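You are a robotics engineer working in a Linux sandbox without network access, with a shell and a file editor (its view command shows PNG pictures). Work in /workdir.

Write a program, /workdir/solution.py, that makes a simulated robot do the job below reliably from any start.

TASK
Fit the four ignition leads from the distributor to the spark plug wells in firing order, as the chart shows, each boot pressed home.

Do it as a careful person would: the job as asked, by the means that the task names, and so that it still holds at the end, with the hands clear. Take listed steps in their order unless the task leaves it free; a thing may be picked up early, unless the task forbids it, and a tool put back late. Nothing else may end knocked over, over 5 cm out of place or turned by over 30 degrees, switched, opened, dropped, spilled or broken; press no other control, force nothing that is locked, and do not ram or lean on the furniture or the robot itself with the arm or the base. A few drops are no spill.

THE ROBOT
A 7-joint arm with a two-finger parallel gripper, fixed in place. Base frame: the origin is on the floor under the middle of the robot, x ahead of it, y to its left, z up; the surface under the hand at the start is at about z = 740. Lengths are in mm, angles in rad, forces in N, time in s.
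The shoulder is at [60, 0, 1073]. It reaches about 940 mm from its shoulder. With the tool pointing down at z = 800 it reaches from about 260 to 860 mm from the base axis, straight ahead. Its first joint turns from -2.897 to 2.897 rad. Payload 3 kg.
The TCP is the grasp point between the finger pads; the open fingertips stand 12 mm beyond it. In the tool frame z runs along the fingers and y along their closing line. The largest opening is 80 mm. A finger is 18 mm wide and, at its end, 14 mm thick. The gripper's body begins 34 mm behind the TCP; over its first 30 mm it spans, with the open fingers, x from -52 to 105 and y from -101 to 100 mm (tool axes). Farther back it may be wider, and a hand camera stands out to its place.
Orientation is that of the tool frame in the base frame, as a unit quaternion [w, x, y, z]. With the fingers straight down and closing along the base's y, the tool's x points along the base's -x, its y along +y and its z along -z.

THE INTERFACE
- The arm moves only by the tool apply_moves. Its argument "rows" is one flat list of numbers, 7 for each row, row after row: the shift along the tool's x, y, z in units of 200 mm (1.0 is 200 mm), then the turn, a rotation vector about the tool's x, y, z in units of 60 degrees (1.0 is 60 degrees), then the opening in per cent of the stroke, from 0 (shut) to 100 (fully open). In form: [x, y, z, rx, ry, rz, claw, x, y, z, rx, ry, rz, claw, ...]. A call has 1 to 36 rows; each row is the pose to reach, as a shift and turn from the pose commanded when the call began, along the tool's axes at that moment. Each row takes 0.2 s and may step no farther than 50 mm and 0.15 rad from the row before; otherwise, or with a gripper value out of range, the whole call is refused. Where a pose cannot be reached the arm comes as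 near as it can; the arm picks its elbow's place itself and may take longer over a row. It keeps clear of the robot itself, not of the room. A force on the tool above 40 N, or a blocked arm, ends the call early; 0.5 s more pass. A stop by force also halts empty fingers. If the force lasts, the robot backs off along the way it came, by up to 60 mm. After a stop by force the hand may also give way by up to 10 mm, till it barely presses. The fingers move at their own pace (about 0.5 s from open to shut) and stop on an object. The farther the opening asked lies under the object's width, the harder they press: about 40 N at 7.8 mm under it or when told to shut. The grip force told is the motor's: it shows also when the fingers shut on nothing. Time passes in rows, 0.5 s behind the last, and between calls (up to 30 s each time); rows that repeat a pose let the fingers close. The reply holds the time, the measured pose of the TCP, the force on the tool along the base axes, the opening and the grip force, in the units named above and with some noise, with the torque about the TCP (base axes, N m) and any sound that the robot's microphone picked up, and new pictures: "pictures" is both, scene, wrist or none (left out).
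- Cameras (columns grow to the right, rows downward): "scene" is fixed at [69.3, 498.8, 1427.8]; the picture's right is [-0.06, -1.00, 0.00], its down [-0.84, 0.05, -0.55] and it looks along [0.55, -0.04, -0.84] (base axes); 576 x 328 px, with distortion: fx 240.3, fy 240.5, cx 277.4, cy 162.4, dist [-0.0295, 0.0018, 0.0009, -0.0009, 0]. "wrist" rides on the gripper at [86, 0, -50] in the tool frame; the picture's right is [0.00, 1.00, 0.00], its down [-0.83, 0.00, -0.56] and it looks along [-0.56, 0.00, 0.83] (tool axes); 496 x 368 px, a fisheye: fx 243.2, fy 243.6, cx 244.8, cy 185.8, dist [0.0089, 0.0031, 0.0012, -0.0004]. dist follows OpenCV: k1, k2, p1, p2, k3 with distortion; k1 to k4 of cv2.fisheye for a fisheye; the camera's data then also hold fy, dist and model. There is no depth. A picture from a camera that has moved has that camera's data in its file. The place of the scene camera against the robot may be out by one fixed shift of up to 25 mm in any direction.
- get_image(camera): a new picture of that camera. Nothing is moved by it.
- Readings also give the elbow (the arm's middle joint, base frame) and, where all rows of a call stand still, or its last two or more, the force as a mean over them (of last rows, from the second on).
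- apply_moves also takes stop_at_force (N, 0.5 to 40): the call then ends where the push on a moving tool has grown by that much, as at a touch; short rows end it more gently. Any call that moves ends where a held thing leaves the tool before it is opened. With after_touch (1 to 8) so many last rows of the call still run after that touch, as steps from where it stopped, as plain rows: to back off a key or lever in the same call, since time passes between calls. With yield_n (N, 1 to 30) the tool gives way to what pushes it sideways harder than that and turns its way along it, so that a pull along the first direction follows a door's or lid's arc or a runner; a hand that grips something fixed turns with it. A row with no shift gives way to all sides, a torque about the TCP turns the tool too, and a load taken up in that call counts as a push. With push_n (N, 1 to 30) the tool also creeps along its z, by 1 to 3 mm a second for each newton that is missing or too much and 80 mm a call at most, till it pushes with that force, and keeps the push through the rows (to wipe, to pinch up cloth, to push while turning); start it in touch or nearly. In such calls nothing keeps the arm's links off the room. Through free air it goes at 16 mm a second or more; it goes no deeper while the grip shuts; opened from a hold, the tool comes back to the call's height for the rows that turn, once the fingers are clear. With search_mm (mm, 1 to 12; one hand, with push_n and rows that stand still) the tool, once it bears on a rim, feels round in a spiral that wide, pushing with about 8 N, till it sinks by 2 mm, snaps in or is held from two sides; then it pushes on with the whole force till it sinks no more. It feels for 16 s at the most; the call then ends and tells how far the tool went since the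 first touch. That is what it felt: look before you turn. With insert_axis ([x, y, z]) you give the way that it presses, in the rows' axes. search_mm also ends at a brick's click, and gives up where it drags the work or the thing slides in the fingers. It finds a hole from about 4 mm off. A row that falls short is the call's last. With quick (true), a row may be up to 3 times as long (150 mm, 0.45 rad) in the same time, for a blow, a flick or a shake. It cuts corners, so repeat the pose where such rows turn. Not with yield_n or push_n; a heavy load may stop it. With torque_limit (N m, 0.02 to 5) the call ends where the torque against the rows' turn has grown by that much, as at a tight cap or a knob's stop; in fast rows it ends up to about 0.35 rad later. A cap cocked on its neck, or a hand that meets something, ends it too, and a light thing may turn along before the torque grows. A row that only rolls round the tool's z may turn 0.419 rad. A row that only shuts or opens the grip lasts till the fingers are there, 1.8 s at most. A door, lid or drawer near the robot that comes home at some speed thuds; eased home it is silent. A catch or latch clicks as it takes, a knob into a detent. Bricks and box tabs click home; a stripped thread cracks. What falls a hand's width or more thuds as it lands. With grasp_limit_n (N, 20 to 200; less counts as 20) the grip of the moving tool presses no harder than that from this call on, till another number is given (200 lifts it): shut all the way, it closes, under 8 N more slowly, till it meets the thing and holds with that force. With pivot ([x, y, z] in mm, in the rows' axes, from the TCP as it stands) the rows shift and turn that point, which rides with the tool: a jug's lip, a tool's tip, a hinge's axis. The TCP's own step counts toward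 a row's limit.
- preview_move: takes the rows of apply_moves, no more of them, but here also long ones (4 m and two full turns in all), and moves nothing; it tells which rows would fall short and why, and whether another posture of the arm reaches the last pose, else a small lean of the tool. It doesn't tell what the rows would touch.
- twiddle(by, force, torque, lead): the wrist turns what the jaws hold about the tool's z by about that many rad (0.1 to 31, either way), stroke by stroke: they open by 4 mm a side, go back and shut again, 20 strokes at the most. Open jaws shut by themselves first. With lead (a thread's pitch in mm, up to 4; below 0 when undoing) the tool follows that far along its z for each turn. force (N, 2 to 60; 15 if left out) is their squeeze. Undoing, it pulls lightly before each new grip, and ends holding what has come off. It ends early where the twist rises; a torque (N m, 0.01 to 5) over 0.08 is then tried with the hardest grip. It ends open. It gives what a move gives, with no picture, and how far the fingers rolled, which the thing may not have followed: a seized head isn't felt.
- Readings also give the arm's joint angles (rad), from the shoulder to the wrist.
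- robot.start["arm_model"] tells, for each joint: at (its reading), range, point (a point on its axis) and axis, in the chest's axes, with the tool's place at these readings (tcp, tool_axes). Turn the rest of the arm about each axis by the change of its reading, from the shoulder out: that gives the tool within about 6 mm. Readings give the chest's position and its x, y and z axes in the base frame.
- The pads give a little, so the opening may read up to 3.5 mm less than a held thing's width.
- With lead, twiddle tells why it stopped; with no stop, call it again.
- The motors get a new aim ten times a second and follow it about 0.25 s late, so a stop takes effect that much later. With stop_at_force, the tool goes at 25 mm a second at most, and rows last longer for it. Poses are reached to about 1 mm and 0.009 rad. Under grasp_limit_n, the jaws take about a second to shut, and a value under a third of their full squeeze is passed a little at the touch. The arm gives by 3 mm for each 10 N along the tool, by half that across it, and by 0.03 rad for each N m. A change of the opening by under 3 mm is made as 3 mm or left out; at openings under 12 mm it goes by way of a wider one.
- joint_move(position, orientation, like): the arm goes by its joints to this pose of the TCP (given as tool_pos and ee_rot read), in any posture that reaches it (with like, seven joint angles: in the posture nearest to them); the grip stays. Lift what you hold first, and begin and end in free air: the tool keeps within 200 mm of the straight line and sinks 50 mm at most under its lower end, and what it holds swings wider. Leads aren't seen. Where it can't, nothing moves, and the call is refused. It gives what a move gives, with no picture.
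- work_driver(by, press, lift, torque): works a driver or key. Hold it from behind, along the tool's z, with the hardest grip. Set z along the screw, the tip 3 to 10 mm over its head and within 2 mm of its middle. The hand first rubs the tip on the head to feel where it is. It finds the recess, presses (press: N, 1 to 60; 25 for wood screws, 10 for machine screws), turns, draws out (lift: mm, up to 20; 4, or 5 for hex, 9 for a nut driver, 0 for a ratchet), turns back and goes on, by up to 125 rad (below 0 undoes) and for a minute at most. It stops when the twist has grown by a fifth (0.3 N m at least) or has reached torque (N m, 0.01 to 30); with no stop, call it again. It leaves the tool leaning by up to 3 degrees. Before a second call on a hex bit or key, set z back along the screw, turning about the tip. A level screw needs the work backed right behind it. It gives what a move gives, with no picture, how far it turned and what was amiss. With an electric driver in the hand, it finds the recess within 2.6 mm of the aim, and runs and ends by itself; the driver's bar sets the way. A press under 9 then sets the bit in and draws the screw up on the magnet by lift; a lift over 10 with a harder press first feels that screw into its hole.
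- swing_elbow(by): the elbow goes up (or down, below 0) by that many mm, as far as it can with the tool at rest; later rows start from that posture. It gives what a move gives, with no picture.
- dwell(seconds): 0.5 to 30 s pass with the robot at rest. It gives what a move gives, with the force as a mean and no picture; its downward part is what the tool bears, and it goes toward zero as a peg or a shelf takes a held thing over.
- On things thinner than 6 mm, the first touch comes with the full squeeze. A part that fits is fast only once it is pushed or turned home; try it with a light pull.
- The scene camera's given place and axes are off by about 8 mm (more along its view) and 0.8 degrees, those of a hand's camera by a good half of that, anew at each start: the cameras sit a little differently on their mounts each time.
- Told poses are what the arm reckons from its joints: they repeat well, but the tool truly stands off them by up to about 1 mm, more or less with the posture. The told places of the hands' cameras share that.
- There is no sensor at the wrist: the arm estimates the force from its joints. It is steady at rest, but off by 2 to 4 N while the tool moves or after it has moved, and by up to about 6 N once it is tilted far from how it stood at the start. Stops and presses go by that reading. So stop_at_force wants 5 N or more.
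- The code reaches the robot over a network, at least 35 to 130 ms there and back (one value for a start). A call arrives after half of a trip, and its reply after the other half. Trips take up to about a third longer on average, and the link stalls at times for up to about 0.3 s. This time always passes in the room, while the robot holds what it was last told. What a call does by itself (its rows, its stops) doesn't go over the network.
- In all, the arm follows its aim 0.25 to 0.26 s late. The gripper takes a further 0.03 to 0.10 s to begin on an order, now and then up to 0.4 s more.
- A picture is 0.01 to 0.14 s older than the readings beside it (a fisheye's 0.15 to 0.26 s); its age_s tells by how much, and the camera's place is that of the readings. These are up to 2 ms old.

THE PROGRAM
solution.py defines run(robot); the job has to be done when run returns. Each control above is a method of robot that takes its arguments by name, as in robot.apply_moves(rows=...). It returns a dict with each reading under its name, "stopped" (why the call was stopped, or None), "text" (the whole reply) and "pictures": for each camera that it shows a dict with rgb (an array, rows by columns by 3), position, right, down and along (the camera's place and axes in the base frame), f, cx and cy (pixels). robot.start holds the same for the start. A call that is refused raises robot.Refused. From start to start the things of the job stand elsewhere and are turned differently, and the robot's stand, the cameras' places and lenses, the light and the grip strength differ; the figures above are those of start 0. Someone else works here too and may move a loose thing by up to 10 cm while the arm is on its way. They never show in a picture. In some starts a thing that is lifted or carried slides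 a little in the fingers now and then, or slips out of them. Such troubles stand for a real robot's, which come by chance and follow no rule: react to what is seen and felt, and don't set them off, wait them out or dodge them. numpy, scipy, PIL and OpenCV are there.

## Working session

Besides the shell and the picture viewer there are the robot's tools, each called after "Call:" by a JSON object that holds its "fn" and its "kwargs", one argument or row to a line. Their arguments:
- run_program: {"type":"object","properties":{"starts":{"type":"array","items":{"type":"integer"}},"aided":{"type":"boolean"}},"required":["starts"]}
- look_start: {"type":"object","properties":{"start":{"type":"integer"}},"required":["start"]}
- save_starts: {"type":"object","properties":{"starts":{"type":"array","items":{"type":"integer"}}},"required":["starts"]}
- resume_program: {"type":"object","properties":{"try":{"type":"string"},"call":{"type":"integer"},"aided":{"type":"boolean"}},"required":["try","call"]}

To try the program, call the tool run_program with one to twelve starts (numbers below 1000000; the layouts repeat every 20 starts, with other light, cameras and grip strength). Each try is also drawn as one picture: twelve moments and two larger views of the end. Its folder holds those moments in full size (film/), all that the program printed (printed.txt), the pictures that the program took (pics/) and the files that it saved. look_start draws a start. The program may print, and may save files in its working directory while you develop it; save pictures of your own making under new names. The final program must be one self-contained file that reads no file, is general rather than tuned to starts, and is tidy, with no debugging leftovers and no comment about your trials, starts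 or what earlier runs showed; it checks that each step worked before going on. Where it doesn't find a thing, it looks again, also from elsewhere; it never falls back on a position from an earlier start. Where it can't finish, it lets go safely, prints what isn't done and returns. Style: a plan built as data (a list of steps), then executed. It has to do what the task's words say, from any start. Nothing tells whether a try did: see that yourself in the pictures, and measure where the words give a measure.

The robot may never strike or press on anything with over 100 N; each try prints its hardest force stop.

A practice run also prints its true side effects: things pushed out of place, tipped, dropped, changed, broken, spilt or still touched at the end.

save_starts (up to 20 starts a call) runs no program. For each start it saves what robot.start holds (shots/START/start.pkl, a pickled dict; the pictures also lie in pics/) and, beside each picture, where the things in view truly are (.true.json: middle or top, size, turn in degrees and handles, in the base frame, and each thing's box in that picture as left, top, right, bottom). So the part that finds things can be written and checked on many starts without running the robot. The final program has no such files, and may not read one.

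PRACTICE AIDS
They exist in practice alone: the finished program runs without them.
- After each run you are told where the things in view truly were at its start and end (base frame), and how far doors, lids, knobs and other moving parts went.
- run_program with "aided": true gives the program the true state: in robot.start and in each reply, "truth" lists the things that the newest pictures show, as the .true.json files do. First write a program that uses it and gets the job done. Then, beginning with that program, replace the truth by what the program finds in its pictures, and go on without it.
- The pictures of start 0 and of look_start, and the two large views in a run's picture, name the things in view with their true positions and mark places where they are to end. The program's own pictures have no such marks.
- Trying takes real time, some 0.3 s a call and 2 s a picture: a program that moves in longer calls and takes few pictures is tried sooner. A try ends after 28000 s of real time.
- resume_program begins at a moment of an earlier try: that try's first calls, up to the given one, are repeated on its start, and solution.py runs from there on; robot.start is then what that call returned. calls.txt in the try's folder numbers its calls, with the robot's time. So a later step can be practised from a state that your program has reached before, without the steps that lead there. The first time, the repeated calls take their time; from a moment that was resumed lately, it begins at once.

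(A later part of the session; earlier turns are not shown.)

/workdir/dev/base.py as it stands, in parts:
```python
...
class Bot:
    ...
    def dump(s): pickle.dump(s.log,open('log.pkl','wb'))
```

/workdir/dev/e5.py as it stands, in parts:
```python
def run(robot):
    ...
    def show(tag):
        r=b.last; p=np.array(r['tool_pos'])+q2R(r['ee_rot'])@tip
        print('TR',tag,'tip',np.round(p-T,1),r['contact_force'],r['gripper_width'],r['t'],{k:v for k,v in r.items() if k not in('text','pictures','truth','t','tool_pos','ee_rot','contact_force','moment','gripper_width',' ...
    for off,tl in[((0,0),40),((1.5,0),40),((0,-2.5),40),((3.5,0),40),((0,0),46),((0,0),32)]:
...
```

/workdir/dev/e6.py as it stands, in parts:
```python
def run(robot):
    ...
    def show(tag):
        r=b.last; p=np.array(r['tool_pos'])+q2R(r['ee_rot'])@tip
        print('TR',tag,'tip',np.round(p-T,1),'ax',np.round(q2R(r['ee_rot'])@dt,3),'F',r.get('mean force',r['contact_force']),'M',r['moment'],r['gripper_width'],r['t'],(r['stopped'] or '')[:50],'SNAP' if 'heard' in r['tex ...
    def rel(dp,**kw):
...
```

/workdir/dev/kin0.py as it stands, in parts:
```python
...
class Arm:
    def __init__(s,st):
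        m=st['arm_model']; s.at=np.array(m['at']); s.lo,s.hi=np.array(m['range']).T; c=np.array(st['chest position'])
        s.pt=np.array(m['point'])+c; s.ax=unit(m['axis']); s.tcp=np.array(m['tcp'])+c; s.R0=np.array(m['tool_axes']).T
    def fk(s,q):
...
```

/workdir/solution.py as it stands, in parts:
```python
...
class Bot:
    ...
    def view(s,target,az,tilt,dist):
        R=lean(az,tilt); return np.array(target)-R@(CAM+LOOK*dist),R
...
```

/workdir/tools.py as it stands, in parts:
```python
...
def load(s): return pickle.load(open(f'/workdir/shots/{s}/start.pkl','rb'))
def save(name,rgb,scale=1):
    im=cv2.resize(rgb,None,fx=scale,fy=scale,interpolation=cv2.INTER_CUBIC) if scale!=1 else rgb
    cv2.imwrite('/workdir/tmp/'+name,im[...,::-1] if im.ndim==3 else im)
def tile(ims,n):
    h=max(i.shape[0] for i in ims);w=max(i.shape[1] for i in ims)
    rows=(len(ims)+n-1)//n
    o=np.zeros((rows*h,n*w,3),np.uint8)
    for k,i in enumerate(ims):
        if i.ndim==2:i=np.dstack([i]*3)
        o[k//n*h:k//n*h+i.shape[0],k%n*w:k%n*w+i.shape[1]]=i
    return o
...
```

View /workdir/tmp/a.png

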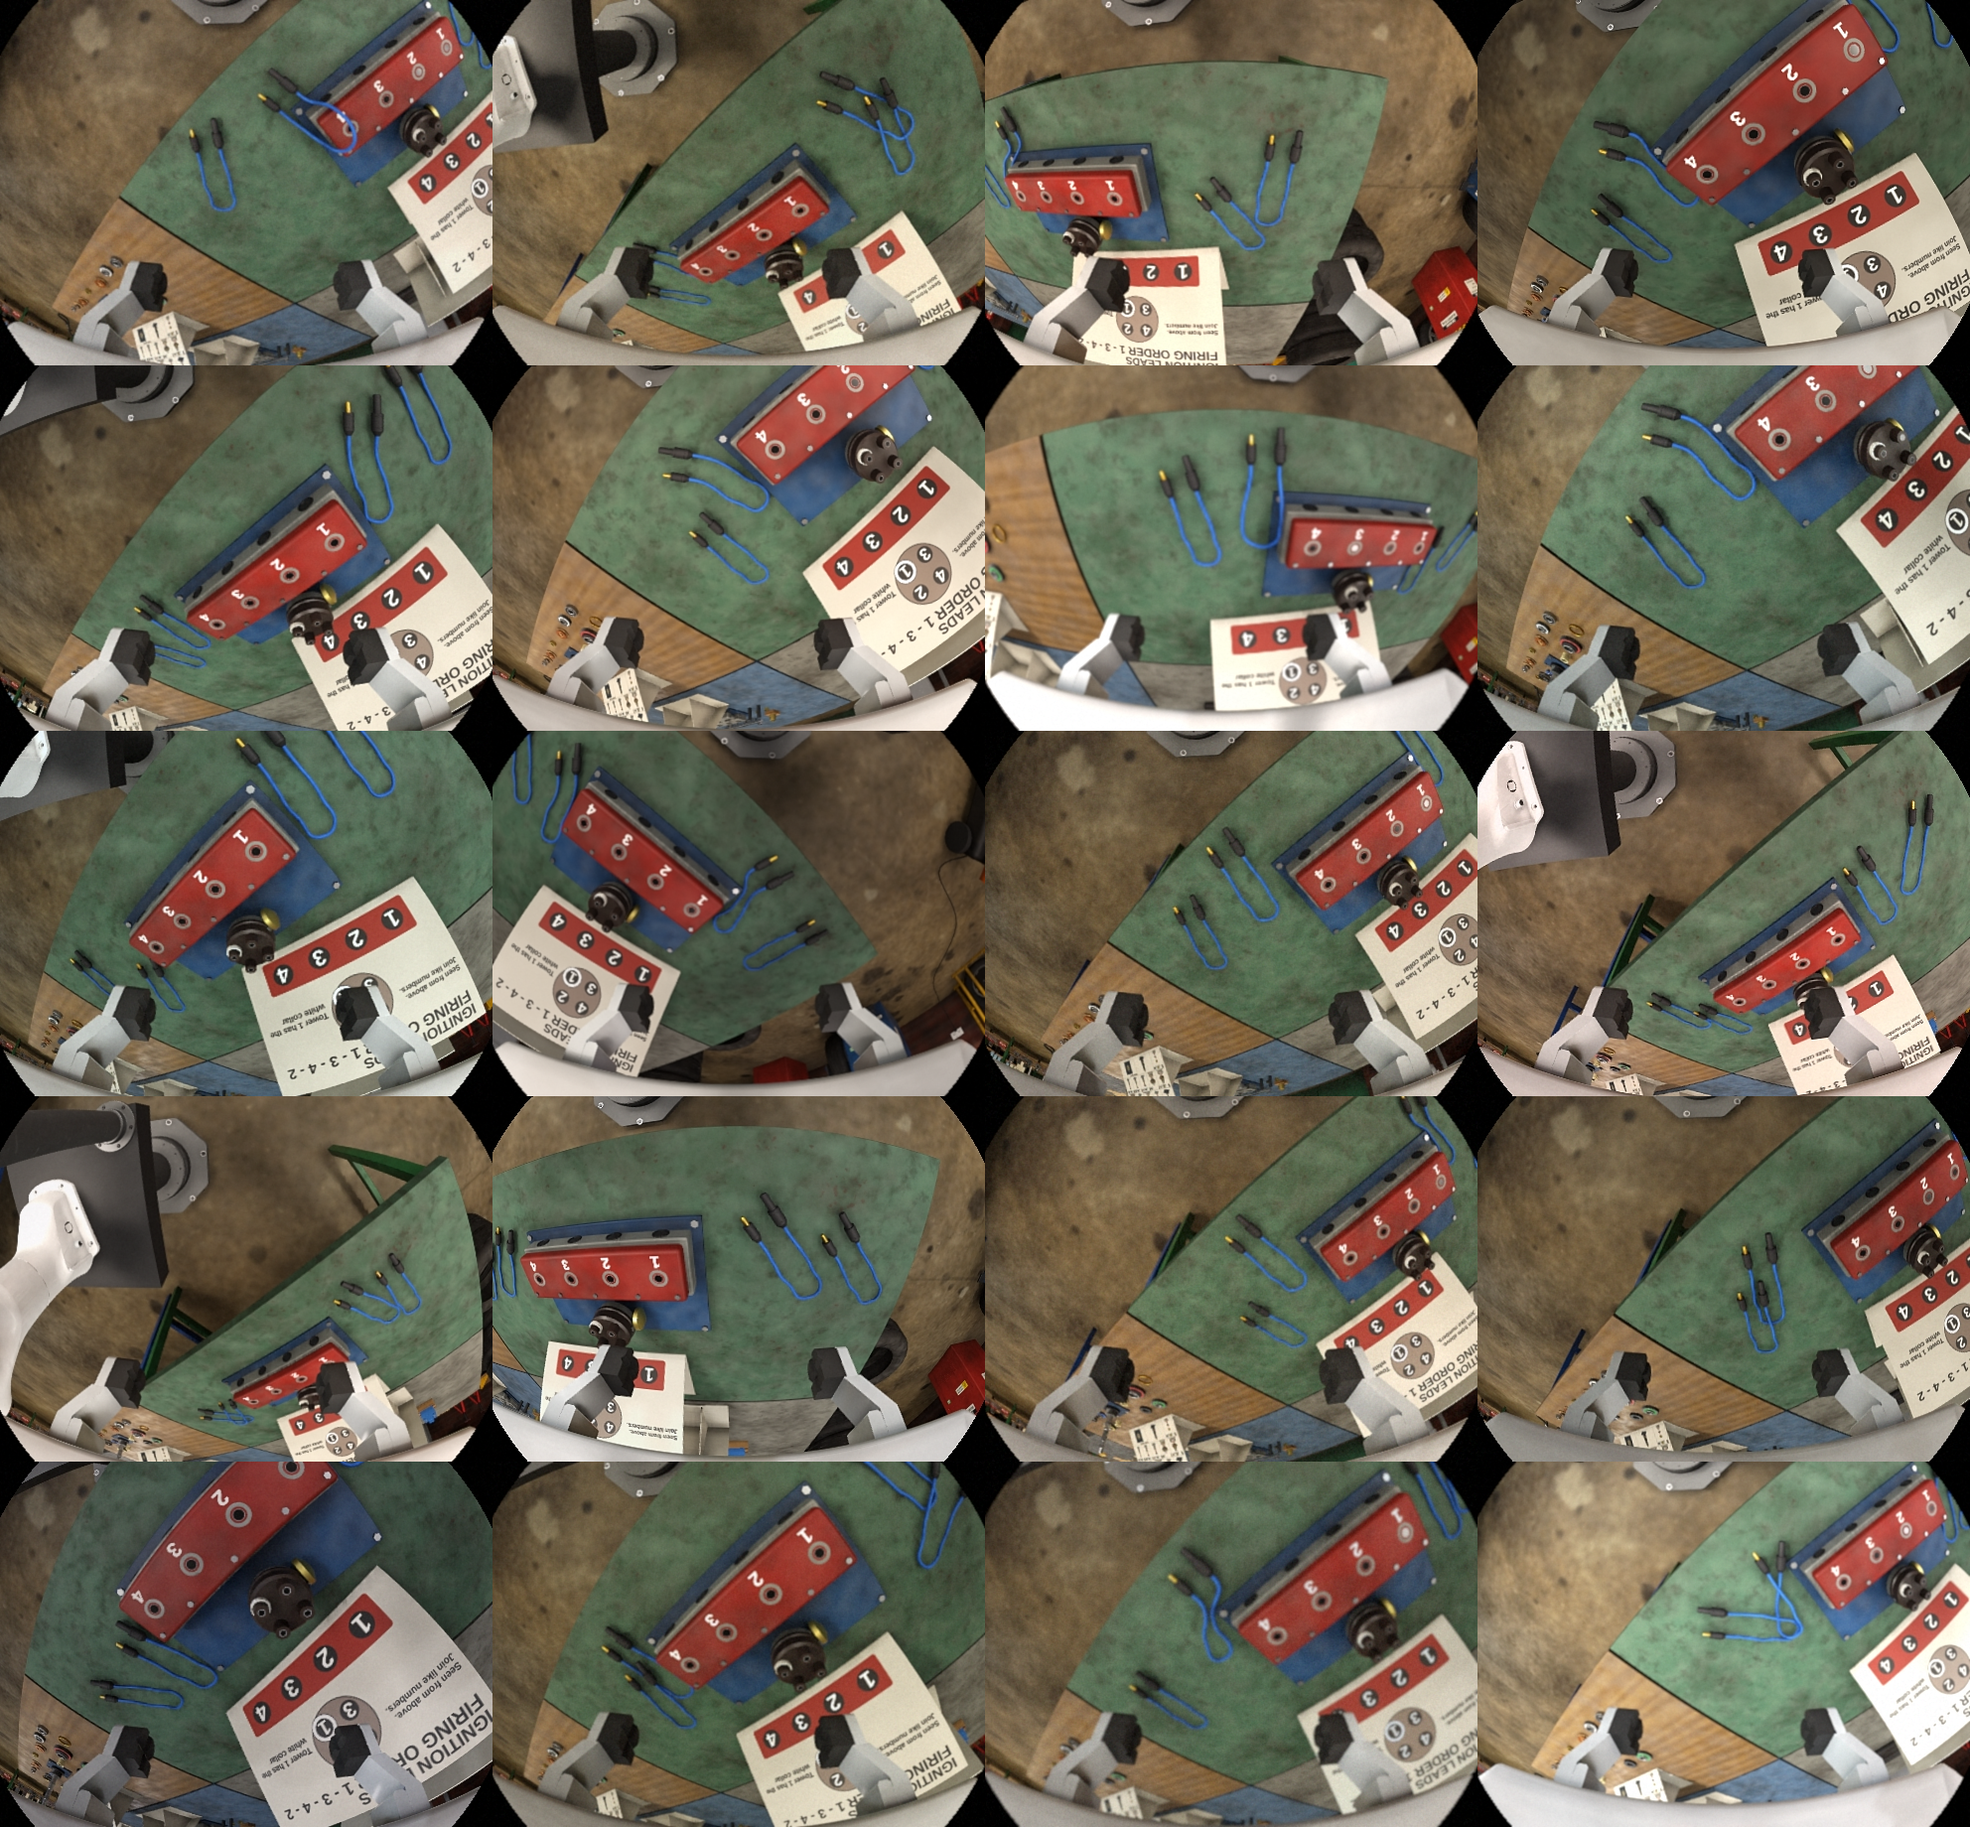

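```bash
mkdir -p /workdir/src && cd /workdir && cat > src/a_head.py <<'EOF'
"""Fit four ignition leads between the distributor and the spark plug wells.

Lengths are in mm and angles in rad, in the robot's base frame unless a name says otherwise.
The engine frame has its origin on the valve cover midway between the wells; u runs from
well 1 to well 4 and v toward the distributor.
"""
from dataclasses import dataclass
from functools import cached_property

import cv2
import numpy as np
from scipy import ndimage
from scipy.optimize import least_squares
from scipy.spatial import cKDTree
from scipy.spatial.transform import Rotation

DEG = np.pi / 180
UP = np.array([0.0, 0.0, 1.0])

TABLE_Z = 740.0
COVER_HEIGHT = 69.5
WELLS = np.array([[u, 0.0, 0.0] for u in (-123, -41, 41, 123)])
TOWERS = np.array([[20, 98, 26.8], [-20, 98, 26.8], [-20, 138, 26.8], [20, 138, 26.8]])  # clockwise
FIRING_ORDER = (1, 3, 4, 2)  # the chart: clockwise from the tower with the white collar


class Trouble(Exception):
    """A step did not work."""


# ---------------------------------------------------------------- geometry

def unit(v):
    v = np.asarray(v, float)
    return v / np.maximum(np.linalg.norm(v, axis=-1, keepdims=True), 1e-12)


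def norm(v):
    return np.linalg.norm(v, axis=-1)


def wrap(angle):
    return (angle + np.pi) % (2 * np.pi) - np.pi


def level(azimuth):
    """The level unit vector with this azimuth."""
    return np.stack([np.cos(azimuth), np.sin(azimuth), np.zeros_like(azimuth)], -1)


def azimuth_of(v):
    return np.arctan2(v[..., 1], v[..., 0])


def turn(rotvec):
    return Rotation.from_rotvec(rotvec).as_matrix()


def rotvec_of(matrix):
    return Rotation.from_matrix(matrix).as_rotvec()


def swing(a, b):
    """The rotation vector of the shortest turn that takes direction a to direction b."""
    axis = np.cross(a, b)
    return unit(axis) * np.arctan2(norm(axis), np.sum(a * b, -1))[..., None]


def across(axis):
    """Two unit vectors at right angles to this axis and to each other."""
    first = unit(np.cross(axis, np.where(np.abs(axis[..., 2:]) < 0.9, UP, [1.0, 0, 0])))
    return first, np.cross(axis, first)


def lean(heading, tilt):
    """Tool axes with the fingers tilted from straight down toward the heading, the camera behind."""
    z = np.sin(tilt) * level(heading) - np.cos(tilt) * UP
    x = -np.cos(tilt) * level(heading) - np.sin(tilt) * UP
    return np.stack([x, np.cross(z, x), z], -1)


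def lattice(*ticks):
    """All combinations of these coordinates, one in each row."""
    return np.stack(np.meshgrid(*ticks, indexing="ij"), -1).reshape(-1, len(ticks)).astype(float)


def span(low, high, step):
    return np.linspace(low, high, int(round((high - low) / step)) + 1)


def ramp(x, zero, one):
    return np.clip((x - zero) / (one - zero), 0, 1)

EOF
cat > src/b_view.py <<'EOF'

# ---------------------------------------------------------------- pictures

class View:
    """A picture, its camera and the colour classes of its pixels."""

    def __init__(self, picture, tool=None, opening=80.0):
        self.picture, self.tool, self.opening = picture, tool, opening
        self.focal = np.array([picture["f"], picture.get("fy", picture["f"])])
        self.middle = np.array([picture["cx"], picture["cy"]])
        self.remount(np.zeros(6))

    def remount(self, mount):
        """Correct the told place of the camera by a shift and a turn along its own axes."""
        told = np.array([self.picture[name] for name in ("right", "down", "along")], float).T
        self.position = np.array(self.picture["position"], float) + told @ mount[:3]
        self.axes = told @ turn(mount[3:])
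        return self

    def project(self, points):
        x, y, z = np.moveaxis((points - self.position) @ self.axes, -1, 0)
        k = self.picture.get("dist", np.zeros(5))
        if self.picture.get("model") == "fisheye":
            radius = np.hypot(x, y) + 1e-9
            angle = np.arctan2(radius, z)
            a2 = angle * angle
            scale = angle * (1 + a2 * (k[0] + a2 * (k[1] + a2 * (k[2] + a2 * k[3])))) / radius
        else:
            z = np.maximum(z, 1e-3)
            r2 = np.minimum((x * x + y * y) / (z * z), 3)
            scale = (1 + r2 * (k[0] + r2 * k[1])) / z
        return np.stack([x * scale, y * scale], -1) * self.focal + self.middle

    def sample(self, image, points):
        """The values of an image of this view where these points show; 0 outside it."""
        return pick(image, self.project(points))

    @cached_property
    def colour(self):
        return cv2.GaussianBlur(np.asarray(self.picture["rgb"], np.float32), (0, 0), 0.6)

    @cached_property
    def shares(self):
        """The shares of red, green and blue in each pixel."""
        lifted = self.colour + 6
        return np.moveaxis(lifted / lifted.sum(-1, keepdims=True), -1, 0)

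    @cached_property
    def seen(self):
        """1 where the picture shows the room and not the hand or the lens's rim."""
        rows, columns = np.indices(self.colour.shape[:2])
        mask = np.ones(rows.shape, np.uint8)
        if self.tool is not None:
            mask[np.hypot(columns - self.middle[0], rows - self.middle[1]) > 1.03 * self.focal[0]] = 0
            for part in hand_outline(self.opening):
                pixels = self.project(self.tool[0] + part @ self.tool[1].T)
                cv2.fillConvexPoly(mask, cv2.convexHull(pixels.round().astype(np.int32)), 0)
        return cv2.erode(mask, np.ones((5, 5), np.uint8), borderValue=0).astype(np.float32)

    @cached_property
    def red(self):
        r, g, _ = self.shares
        return ramp(r - g, 0.17, 0.3) * self.seen

    @cached_property
    def blue(self):
        r, g, b = self.shares
        return ramp(b - np.maximum(r, g), 0.03, 0.11) * self.seen


def pick(image, pixels):
    """Interpolate an image at any array of pixel places."""
    flat = pixels.reshape(-1, 2).astype(np.float32)
    count = len(flat)
    sheet = np.concatenate([flat, np.zeros((1024 - count % 1024, 2), np.float32)]).reshape(-1, 1024, 2)
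    values = cv2.remap(image, sheet, None, cv2.INTER_LINEAR)
    return values.reshape((-1,) + image.shape[2:])[:count].reshape(pixels.shape[:-1] + image.shape[2:])


def hand_outline(opening):
    """Convex parts, in the tool frame, of what the wrist camera sees of the hand."""
    gap = opening / 2
    parts = [lattice((-60, 22), (y, y + 21), (-70, -35)) for y in range(-105, 105, 21)]
    for side in (-1, 1):
        pad = lattice((-10, 10), side * np.array([gap - 1, gap + 15]), (-8, 13))
        root = lattice((-12, 12), side * np.array([gap + 8, gap + 29]), (-40, -24))
        parts += [pad, root, np.concatenate([pad[pad[:, 2] < 0], root[root[:, 2] > -30]])]
    return parts

EOF
cat > src/c_engine.py <<'EOF'

# ---------------------------------------------------------------- finding the engine

@dataclass
class Frame:
    """An upright frame; its second axis has this azimuth."""
    origin: np.ndarray
    azimuth: float

    @property
    def axes(self):
        return np.column_stack([level(self.azimuth - np.pi / 2), level(self.azimuth), UP])

    def world(self, local):
        return self.origin + np.asarray(local, float) @ self.axes.T

    def local(self, world):
        return (world - self.origin) @ self.axes


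def placed(frames, local):
    """Points of a pattern placed in each of many frames, given as rows of x, y, z and azimuth."""
    u, v = level(frames[:, 3] - np.pi / 2)[:, None], level(frames[:, 3])[:, None]
    return frames[:, None, :3] + local[:, :1] * u + local[:, 1:2] * v + local[:, 2:] * UP


def engine_match(view, frames):
    """How well (up to 1) the red cover, its rings and the blue plate show in each of these frames."""
    ring = np.concatenate([well + 12.5 * level(span(0, 300, 60) * DEG) for well in WELLS])
    cover = np.concatenate([lattice((-148, -97, -67, -15, 15, 67, 97, 148), (-36, -10, 18), [0]),
                            lattice(WELLS[:, 0], (22, 37), [0])])
    beside = np.concatenate([lattice(span(-150, 150, 50), (-78, 66), [0]), lattice((-180, 180), (-30, 0, 30), [0])])
    plate = lattice((-165, -125, -85, 85, 125, 165), (110, 150), [-61])
    red, blue = 2 * view.red - view.seen, 2 * view.blue - view.seen
    terms = ((red, cover, 0.4), (red, ring, -0.15), (red, beside, -0.25), (blue, plate, 0.2))
    return sum(weight * view.sample(image, placed(frames, pattern)).mean(1) for image, pattern, weight in terms)


def climb(score, seeds, steps, rounds=4, keep=12):
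    """Maximise a score of rows of numbers by ever finer lattices round the best rows."""
    moves = lattice(*[(-step, 0, step) if step else [0] for step in steps])
    rows = seeds[np.argsort(-score(seeds))[:keep]]
    for size in np.repeat(0.5 ** np.arange(rounds), 2):
        tried = rows[:, None] + size * moves
        values = score(tried.reshape(-1, len(steps))).reshape(len(rows), -1)
        rows, best = tried[np.arange(len(rows)), values.argmax(1)], values.max(1)
    order = np.argsort(-best)
    return rows[order], best[order]


def spot_engine(view):
    """The likeliest engine frame in one picture, and its score."""
    height = TABLE_Z + COVER_HEIGHT
    places = lattice(span(-900, 900, 14), span(-900, 900, 14), [height])
    places = places[view.sample(cv2.dilate(view.red, np.ones((9, 9))), places) > 0.5]
    if not len(places):
        return None, -1.0
    azimuths = span(0, 352, 8) * DEG
    seeds = np.column_stack([np.repeat(places, len(azimuths), 0), np.tile(azimuths, len(places))])
    rows, scores = climb(lambda frames: engine_match(view, frames), seeds, (8, 8, 0, 4 * DEG), keep=30)
    return Frame(rows[0, :3], rows[0, 3]), scores[0]

EOF
cat > build.py <<'EOF'
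"""python build.py [dev|final] [extra files...]: joins src/ into solution.py (or lib.py for offline use)"""
import sys,glob,re
mode=sys.argv[1]; extra=sys.argv[2:]
text=''.join(open(f).read() for f in sorted(glob.glob('/workdir/src/*.py')))
if mode=='final':
    text=''.join(l for l in text.splitlines(True) if not l.rstrip().endswith('# DEV'))
else:
    text+='\n'+open('/workdir/dev/hooks.py').read()+''.join('\n'+open(f).read() for f in extra)
open('/workdir/lib.py' if mode=='lib' else '/workdir/solution.py','w').write(text.rstrip()+'\n')
EOF
echo "" > dev/hooks.py
python build.py lib; cat > dev/t1.py <<'EOF'
import sys; sys.path.insert(0,'/workdir')
from tools import load,save,tile
from lib import *
import time
ims=[];ims2=[]
for s in range(20):
    st=load(s); q=st['ee_rot']; tool=(np.array(st['tool_pos']),Rotation.from_quat([*q[1:],q[0]]).as_matrix())
    o=[]
    for cam in('wrist','scene'):
        v=View(st['pictures'][cam],tool if cam=='wrist' else None); t=time.time(); f,sc=spot_engine(v)
        o.append(f'{cam} {f.origin.round()} {f.azimuth/DEG:.1f} {sc:.2f} {time.time()-t:.1f}s')
        im=st['pictures'][cam]['rgb'].copy(); im[v.seen==0]//=2
        for p in v.project(f.world(np.r_[WELLS,TOWERS])): cv2.circle(im,tuple(int(x) for x in p.round()),2,(0,255,0),-1)
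        (ims if cam=='wrist' else ims2).append(im)
    print(s,*o)
save('a.png',tile(ims[:8],4))
EOF
python dev/t1.py
```

```text
0 wrist [353. 371. 810.] 45.5 0.72 0.3s scene [360. 366. 810.] 44.0 0.91 0.2s
1 wrist [347. 507. 810.] 44.5 0.89 0.2s scene [339. 513. 810.] 45.5 0.56 0.5s
2 wrist [554.   1. 810.] -0.5 0.91 0.2s scene [543.  17. 810.] -1.5 0.64 0.2s
3 wrist [388. 466. 810.] 44.5 0.85 0.2s scene [377. 469. 810.] 44.0 0.92 0.2s
4 wrist [460. 477. 810.] 45.0 0.96 0.2s scene [460. 457. 810.] 44.0 0.92 0.2s
5 wrist [314. 467. 810.] 44.0 0.59 0.2s scene [319. 476. 810.] 45.0 0.79 0.2s
6 wrist [549.  38. 810.] 0.0 0.67 0.2s scene [571.  51. 810.] 0.0 0.86 0.2s
7 wrist [454. 561. 810.] 233.5 0.56 0.1s scene [368. 359. 810.] 46.0 0.73 0.2s
8 wrist [348. 364. 810.] 44.0 0.92 0.2s scene [372. 362. 810.] 46.5 0.64 0.4s
9 wrist [ 438. -279.  810.] 315.0 0.98 0.2s scene [ 446. -275.  810.] 315.5 0.66 0.5s
10 wrist [383. 413. 810.] 45.0 0.79 0.2s scene [383. 402. 810.] 45.5 0.75 0.4s
11 wrist [386. 539. 810.] 45.0 0.81 0.2s scene [366. 529. 810.] 45.5 0.44 0.2s
12 wrist [431. 502. 810.] 45.5 0.57 0.2s scene [435. 492. 810.] 45.5 0.90 0.4s
13 wrist [504. 156. 810.] -1.0 0.95 0.2s scene [516. 188. 810.] 1.5 0.48 0.4s
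14 wrist [415. 442. 810.] 45.5 0.81 0.2s scene [413. 441. 810.] 44.5 0.91 0.2s
15 wrist [388. 397. 810.] 45.5 0.67 0.2s scene [376. 405. 810.] 45.0 0.90 0.2s
16 wrist [317. 400. 810.] 45.5 0.78 0.2s scene [321. 396. 810.] 47.5 0.47 0.1s
17 wrist [418. 362. 810.] 46.0 0.94 0.2s scene [420. 382. 810.] 46.0 0.88 0.2s
18 wrist [383. 469. 810.] 45.0 0.93 0.2s scene [398. 467. 810.] 44.5 0.49 0.3s
19 wrist [319. 461. 810.] 45.5 0.67 0.2s scene [334. 473. 810.] 45.5 0.67 0.2s
```

View /workdir/tmp/a.png

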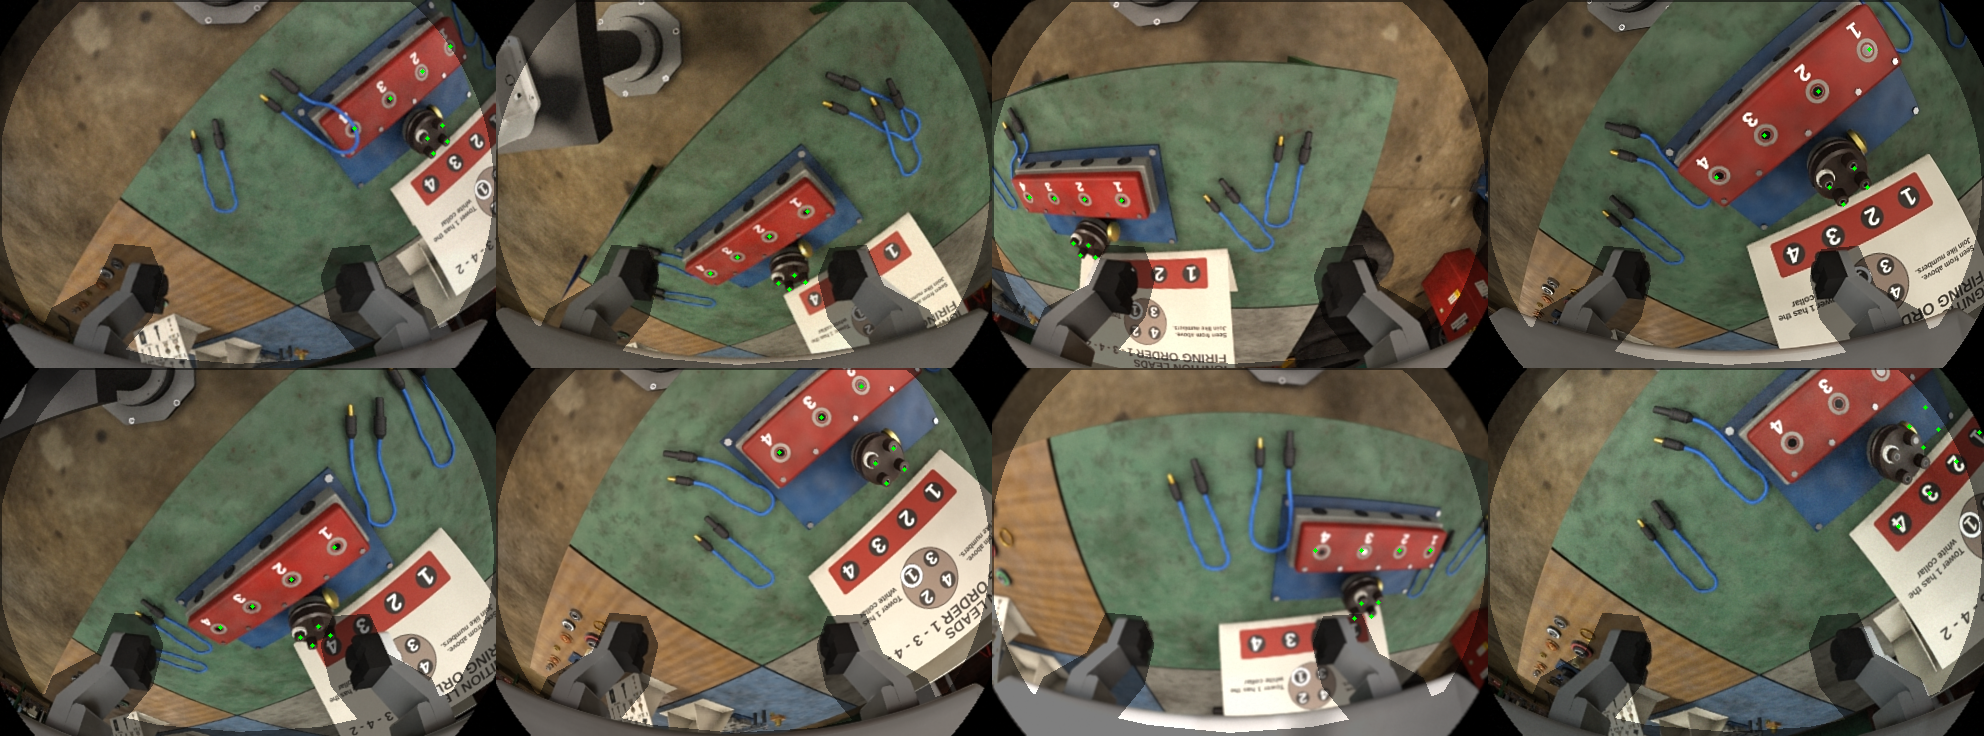

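```bash
cd /workdir && sed -i 's/> 1.03 \* self.focal/> 1.07 * self.focal/; s/(y, y + 21), (-70, -35))/(y, y + 21), (-70, -29))/' src/b_view.py && cat > src/f_arm.py <<'EOF'

# ---------------------------------------------------------------- the arm

class Lost(Trouble):
    """The held thing left the fingers."""


class Kinematics:
    """The arm's joints, for sorting out many poses at once."""

    def __init__(self, start):
        model, chest = start["arm_model"], np.array(start["chest position"])
        self.home = np.array(model["at"])
        self.low, self.high = np.array(model["range"]).T
        self.points, self.axes = np.array(model["point"]) + chest, unit(model["axis"])
        self.tcp, self.tool_axes = np.array(model["tcp"]) + chest, np.array(model["tool_axes"]).T
        self.shoulder = self.points[0]

    def forward(self, joints):
        rotation, shift = np.tile(np.eye(3), (len(joints), 1, 1)), np.zeros((len(joints), 3))
        points, axes = [], []
        for point, axis, angle in zip(self.points, self.axes, (joints - self.home).T[..., None, None]):
            points.append(rotation @ point + shift)
            axes.append(rotation @ axis)
            skew = np.cross(np.eye(3), axis)
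            rotation = rotation @ (np.eye(3) + np.sin(angle) * skew + (1 - np.cos(angle)) * (skew @ skew))
            shift = points[-1] - rotation @ point
        return rotation @ self.tcp + shift, rotation @ self.tool_axes, np.stack(points, 1), np.stack(axes, 1)

    def solve(self, places, axes, joints):
        middle, half = (self.low + self.high) / 2, (self.high - self.low) / 2
        for _ in range(45):
            tcp, tool_axes, points, hinges = self.forward(joints)
            twist = np.cross(tool_axes, axes, axis=1).sum(2) / 2
            cosine = (np.sum(tool_axes * axes, (1, 2)) - 1) / 2
            error = np.hstack([(places - tcp) / 300, unit(twist) * np.arctan2(norm(twist), cosine)[:, None]])
            lever = np.concatenate([np.cross(hinges, tcp[:, None] - points) / 300, hinges], 2)
            jacobian = lever.transpose(0, 2, 1)
            relief = -0.15 * ((joints - middle) / half)[..., None] ** 9
            step = relief + lever @ np.linalg.solve(jacobian @ lever + 1e-3 * np.eye(6),
                                                    error[..., None] - jacobian @ relief)
            step = step[..., 0] / np.maximum(1, np.abs(step).max(1) / 0.4)
            joints = np.clip(joints + step, self.low, self.high)
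        return joints, norm(error)

    def ease(self, places, axes):
        """How far each pose is from the joints' ends and from a straight wrist; -1 if out of reach."""
        bearing, _, _, heading = self.polar(places, axes).T[:4]
        best = np.full(len(places), -1.0)
        for swivel in (-0.5, 0.5):
            seed = np.tile([0, 0.3, swivel, 2.1, 0, 0.9, 0], (len(places), 1))
            seed[:, 0], seed[:, 6] = bearing - swivel, -heading
            joints, error = self.solve(places, axes, np.clip(seed, self.low, self.high))
            room = np.minimum(joints - self.low, self.high - joints).min(1)
            room = np.min([room, np.abs(joints[:, 5]), joints[:, 3] - 0.6], 0)
            best = np.maximum(best, np.where(error < 0.004, room, -1))
        return best

    def polar(self, places, axes):
        """Poses as bearing, reach and height round the shoulder, heading off the bearing, and tilt."""
        offset = places - self.shoulder
        bearing = azimuth_of(offset)
        heading = azimuth_of(-(turn(swing(axes[..., 2], -UP)) @ axes)[..., 0])
        tilt = rotvec_of(lean(heading, 0).transpose(0, 2, 1) @ axes)
        return np.column_stack([bearing, norm(offset[:, :2]), places[:, 2],
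                                wrap(heading - bearing - np.pi / 4) + np.pi / 4, tilt])

    def arc(self, start, goal, count=None):
        """Poses from start to goal that go round the shoulder and keep the wrist within its turn."""
        ends = self.polar(np.array([start[0], goal[0]]), np.array([start[1], goal[1]]))
        change = np.abs(ends[1] - ends[0])
        count = count or int(np.ceil(max(change[0] / 0.3, change[3] / 0.5, norm(change[4:]) / 0.5, 1)))
        way = np.linspace(*ends, count + 1)[1:]
        places = self.shoulder * [1, 1, 0] + way[:, 1:2] * level(way[:, 0]) + way[:, 2:3] * UP
        return list(zip(places, lean(way[:, 0] + way[:, 3], 0) @ turn(way[:, 4:])))


class Arm:
    """The robot's controls. A pose is a pair: the TCP's place and the tool's axes as columns."""

    def __init__(self, robot):
        self.robot, self.reading = robot, robot.start
        self.kinematics = Kinematics(robot.start)
        self.opening = 80.0
        self.mount = np.zeros(6)

    @property
    def pose(self):
        w, x, y, z = self.reading["ee_rot"]
        return np.array(self.reading["tool_pos"], float), Rotation.from_quat([x, y, z, w]).as_matrix()

    @property
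    def force(self):
        return np.array(self.reading.get("mean force", self.reading["contact_force"]), float)

    @property
    def width(self):
        return self.reading["gripper_width"]

    def offsets(self, path):
        """The shifts and turns, along the tool's axes, from the present pose to those of a path."""
        place, axes = self.pose
        offsets = [np.zeros(6)]
        for goal, goal_axes in path:
            short = rotvec_of(axes.T @ goal_axes)
            rotvec = min((short, short - 2 * np.pi * unit(short)), key=lambda r: norm(r - offsets[-1][3:]))
            offsets.append(np.concatenate([(goal - place) @ axes, rotvec]))
        return np.array(offsets)

    def rows(self, offsets):
        scaled = np.column_stack([offsets / np.repeat([200, np.pi / 3], 3), np.full(len(offsets), self.opening / 0.8)])
        return scaled.ravel().tolist()

    def can_follow(self, path):
        offsets = self.offsets(path)[1:]
        offsets = offsets[np.unique(np.linspace(0, len(offsets) - 1, 36).round().astype(int))]
        try:
            reply = self.robot.preview_move(rows=self.rows(offsets))
        except self.robot.Refused as refusal:
            note("preview refused", refusal)  # DEV
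            return False
        if "would fall short" in reply: note("preview", reply["text"][:200])  # DEV
        return "would fall short" not in reply

    def follow(self, path, step=40.0, swivel=0.13, rest=0, **options):
        """Go through these poses by at most step and swivel in a row; False if a touch ended it."""
        while True:
            knots, rows, owners = self.offsets(path), [], []
            for index, (start, goal) in enumerate(zip(knots, knots[1:])):
                change = goal - start
                count = int(np.ceil(max(norm(change[:3]) / step, norm(change[3:]) / swivel, 1)))
                rows += list(np.linspace(start, goal, count + 1)[1:])
                owners += [index] * count
            room = 36 - rest
            rows = rows[:room]
            self.reading = self.robot.apply_moves(rows=self.rows(np.array(rows + rows[-1:] * rest)), **options)
            note_move(self, path)  # DEV
            if self.reading["stopped"]:
                return False
            if len(owners) <= room:
                return True
            path = path[owners[room]:]

    def travel(self, path, **options):
        """Follow a path through free air to its end."""
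        if not self.follow(path, **options):
            if self.opening == 0 and self.width < 2:
                raise Lost("it left the fingers")
            raise Trouble(f"the arm was stopped: {self.reading['stopped']}")
        if norm(self.pose[0] - path[-1][0]) > 25:
            raise Trouble("the arm fell short")

    def settle(self, pose, within=0.5):
        """Close the last gap to a pose."""
        for _ in range(3):
            place, axes = self.pose
            if norm(place - pose[0]) < within and norm(rotvec_of(axes.T @ pose[1])) < 0.01:
                return
            self.travel([pose], step=5, rest=1)

    def shift(self, by, **options):
        place, axes = self.pose
        return self.follow([(place + by, axes)], **options)

    def set_jaws(self, opening):
        self.opening = opening
        self.shift(0, rest=2)

    def photo(self, camera="wrist"):
        picture = self.robot.get_image(camera=camera)["pictures"][camera]
        note_picture(self, camera, picture)  # DEV
        return View(picture, self.pose, self.width).remount(self.mount) if camera == "wrist" else View(picture)

EOF
cat > src/e_room.py <<'EOF'

# ---------------------------------------------------------------- room for the hand

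CAMERA_PLACE = np.array([86.0, 0.0, -50.0])
CAMERA_SIGHT = unit([-0.56, 0.0, 0.83])


def balls(radius, *ticks):
    centres = lattice(*ticks)
    return np.column_stack([centres, np.full(len(centres), float(radius))])


def hand_balls(opening):
    """Balls (x, y, z, radius in the tool frame) that fill the fingers, and those that fill the rest."""
    sides = np.array([-1, 1])
    gap = opening / 2
    fingers = [balls(4, (-5.5, 5.5), np.outer(sides, [gap + 4, gap + 10]).ravel(), (-3, 8.5)),
               balls(8, (-3, 3), sides * (gap + 12), [-14]),
               balls(10, [0], sides * (gap + 17), [-27])]
    body = [balls(12, (-10, 10), span(-92, 92, 23), [-45]),
            balls(27, [0], span(-78, 78, 26), (-62, -90)),
            balls(10, (-30, -44), (-10, 10), (-58, -82)),
            balls(25, [98], [0], [-67]),
            balls(16, [68], [0], [-84]), balls(16, [44], [0], [-96]),
            balls(48, [0], [0], (-135, -170)), balls(72, [0], [0], (-215, -260))]
    return np.concatenate(fingers), np.concatenate(body)


def box_distance(points, low, high):
    excess = np.maximum(np.array(low) - points, points - np.array(high))
    return norm(np.maximum(excess, 0)) + np.minimum(excess.max(-1), 0)


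def post_distance(points, top, radius):
    """The distance to an upright cylinder that ends at this top."""
    side, above = norm(points[..., :2] - top[:2]) - radius, points[..., 2] - top[2]
    return np.hypot(np.maximum(side, 0), np.maximum(above, 0)) + np.minimum(np.maximum(side, above), 0)


class Room:
    """What the hand must not strike: table, engine and chart, and what it should not brush: the leads."""

    def __init__(self, engine):
        self.engine = engine
        self.chart = Frame(engine.world([0, 165, -COVER_HEIGHT]), engine.azimuth)
        self.chart_half_width = 330.0

    @property
    def table(self):
        return self.engine.origin[2] - COVER_HEIGHT

    def engine_distance(self, points):
        local = self.engine.local(points)
        return np.min([box_distance(local, (-159, -46, -80), (159, 46, 0)),
                       box_distance(local, (-164, -54, -80), (164, 51, -22)),
                       box_distance(local, (-186, -73, -80), (186, 172, -58)),
                       box_distance(local, (-52, 98, -80), (0, 138, -12)),
                       post_distance(local, np.array([0, 118, 10]), 42),
                       post_distance(np.abs(local - [0, 118, -80]), np.array([20, 20, 107]), 11)], 0)

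    def chart_distance(self, points):
        u, v, z = np.moveaxis(self.chart.local(points), -1, 0)
        face = z * np.sin(CHART_LEAN) - v * np.cos(CHART_LEAN)
        return np.max([face, np.abs(u) - self.chart_half_width, z - 270, v - 210], 0) - 6

    def solid_distance(self, points):
        return np.min([points[..., 2] - self.table, self.engine_distance(points), self.chart_distance(points)], 0)


def carried(places, axes, points):
    """Tool-frame points at each of many poses."""
    return places[:, None] + points[:, :3] @ axes.transpose(0, 2, 1)


def clearance(distance, places, axes, parts):
    """The least gap between these balls and what the distance function describes, at each pose."""
    return (distance(carried(places, axes, parts)) - parts[:, 3]).min(1)

EOF
sed -i 's/^FIRING_ORDER.*/&\nCHART_LEAN = 28 * DEG/' src/a_head.py
cat > dev/hooks.py <<'EOF'
import pickle, time
LOG=[]; TAG=['']
def fmt(x):
    if isinstance(x,np.ndarray): return np.array2string(x,precision=2 if np.abs(x).max(initial=0)<10 else 1,suppress_small=True,max_line_width=250)
    if isinstance(x,(float,np.floating)): return f'{x:.2f}'
    return str(x)
OFFLINE=__name__=='lib'
def note(*a):
    s=' '.join(fmt(x) for x in a)
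    if OFFLINE: print(s)
    else: open('notes.txt','a').write(s+'\n')
def note_move(arm,path):
    r=arm.reading
    note('   mv',r['t'],path[-1][0],'err',arm.pose[0]-path[-1][0],'F',arm.force.round(1),'w',arm.width,'q',np.array(r['joint angles']),(r['stopped'] or '')[:90],'HEARD '+str(r.get('heard')) if 'heard' in r['text'] else '')
def note_picture(arm,camera,picture):
    d=dict(picture); d['rgb']=cv2.imencode('.png',np.asarray(d['rgb']))[1]
    note('   pic',len(LOG),camera,TAG[0])
    LOG.append(1)
    pickle.dump(dict(picture=d,camera=camera,pose=arm.pose,width=arm.width,mount=arm.mount.copy(),tag=TAG[0],t=arm.reading['t']),open('pics.pkl','ab'))
def read_log(folder):
    f=open(folder+'/pics.pkl','rb'); out=[]
    while True:
        try: d=pickle.load(f)
        except EOFError: return out
        d['picture']['rgb']=cv2.imdecode(d['picture']['rgb'],1)
        v=View(d['picture'],d['pose'],d['width']).remount(d['mount']) if d['camera']=='wrist' else View(d['picture'])
        v.tag=d['tag']; v.t=d['t']; out.append(v)
EOF
cat > dev/e7.py <<'EOF'
def run(robot):
    arm=Arm(robot); K=arm.kinematics
    st=robot.start['pictures']
    f,sc=max((spot_engine(View(st['wrist'],arm.pose)),spot_engine(View(st['scene']))),key=lambda x:x[1])
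    def look(t,h,tilt,d):
        R=lean(h,tilt*DEG); p=t-R@(CAMERA_PLACE+d*CAMERA_SIGHT)
        room=Room(f); path=K.arc(arm.pose,(p,R))
        note('look',f.local(p),'clear',clearance(room.solid_distance,p[None],R[None],np.concatenate(hand_balls(80))),'ease',K.ease(p[None],R[None]))
        if not arm.can_follow(path): return None
        arm.travel(path,rest=2); return arm.photo()
    arm.shift(UP*max(0,1070-arm.pose[0][2]))
    TAG[0]='over'
    v=look(f.world([0,30,0]),f.azimuth,-25,340)
    f,sc=spot_engine(v); note('engine',f.origin,f.azimuth/DEG,sc)
    TAG[0]='cal'
    for h,tilt,d in[(-70,-10,220),(0,-40,170),(0,5,210),(60,0,210),(130,-25,200)]:
        look(f.world([0,45,10]),f.azimuth+h*DEG,tilt,d)
    TAG[0]='side'
    for u,v,dh,tilt in[(-200,0,0,-15),(-380,30,0,-25),(0,-60,0,-20),(200,0,0,-15),(380,30,0,-25)]:
        t=f.world([u,v,-60]); look(t,azimuth_of(t-K.shoulder)+dh,tilt,300)
    arm.photo('scene')
EOF
python build.py dev dev/e7.py; python build.py lib
```

```text
(no output)
```

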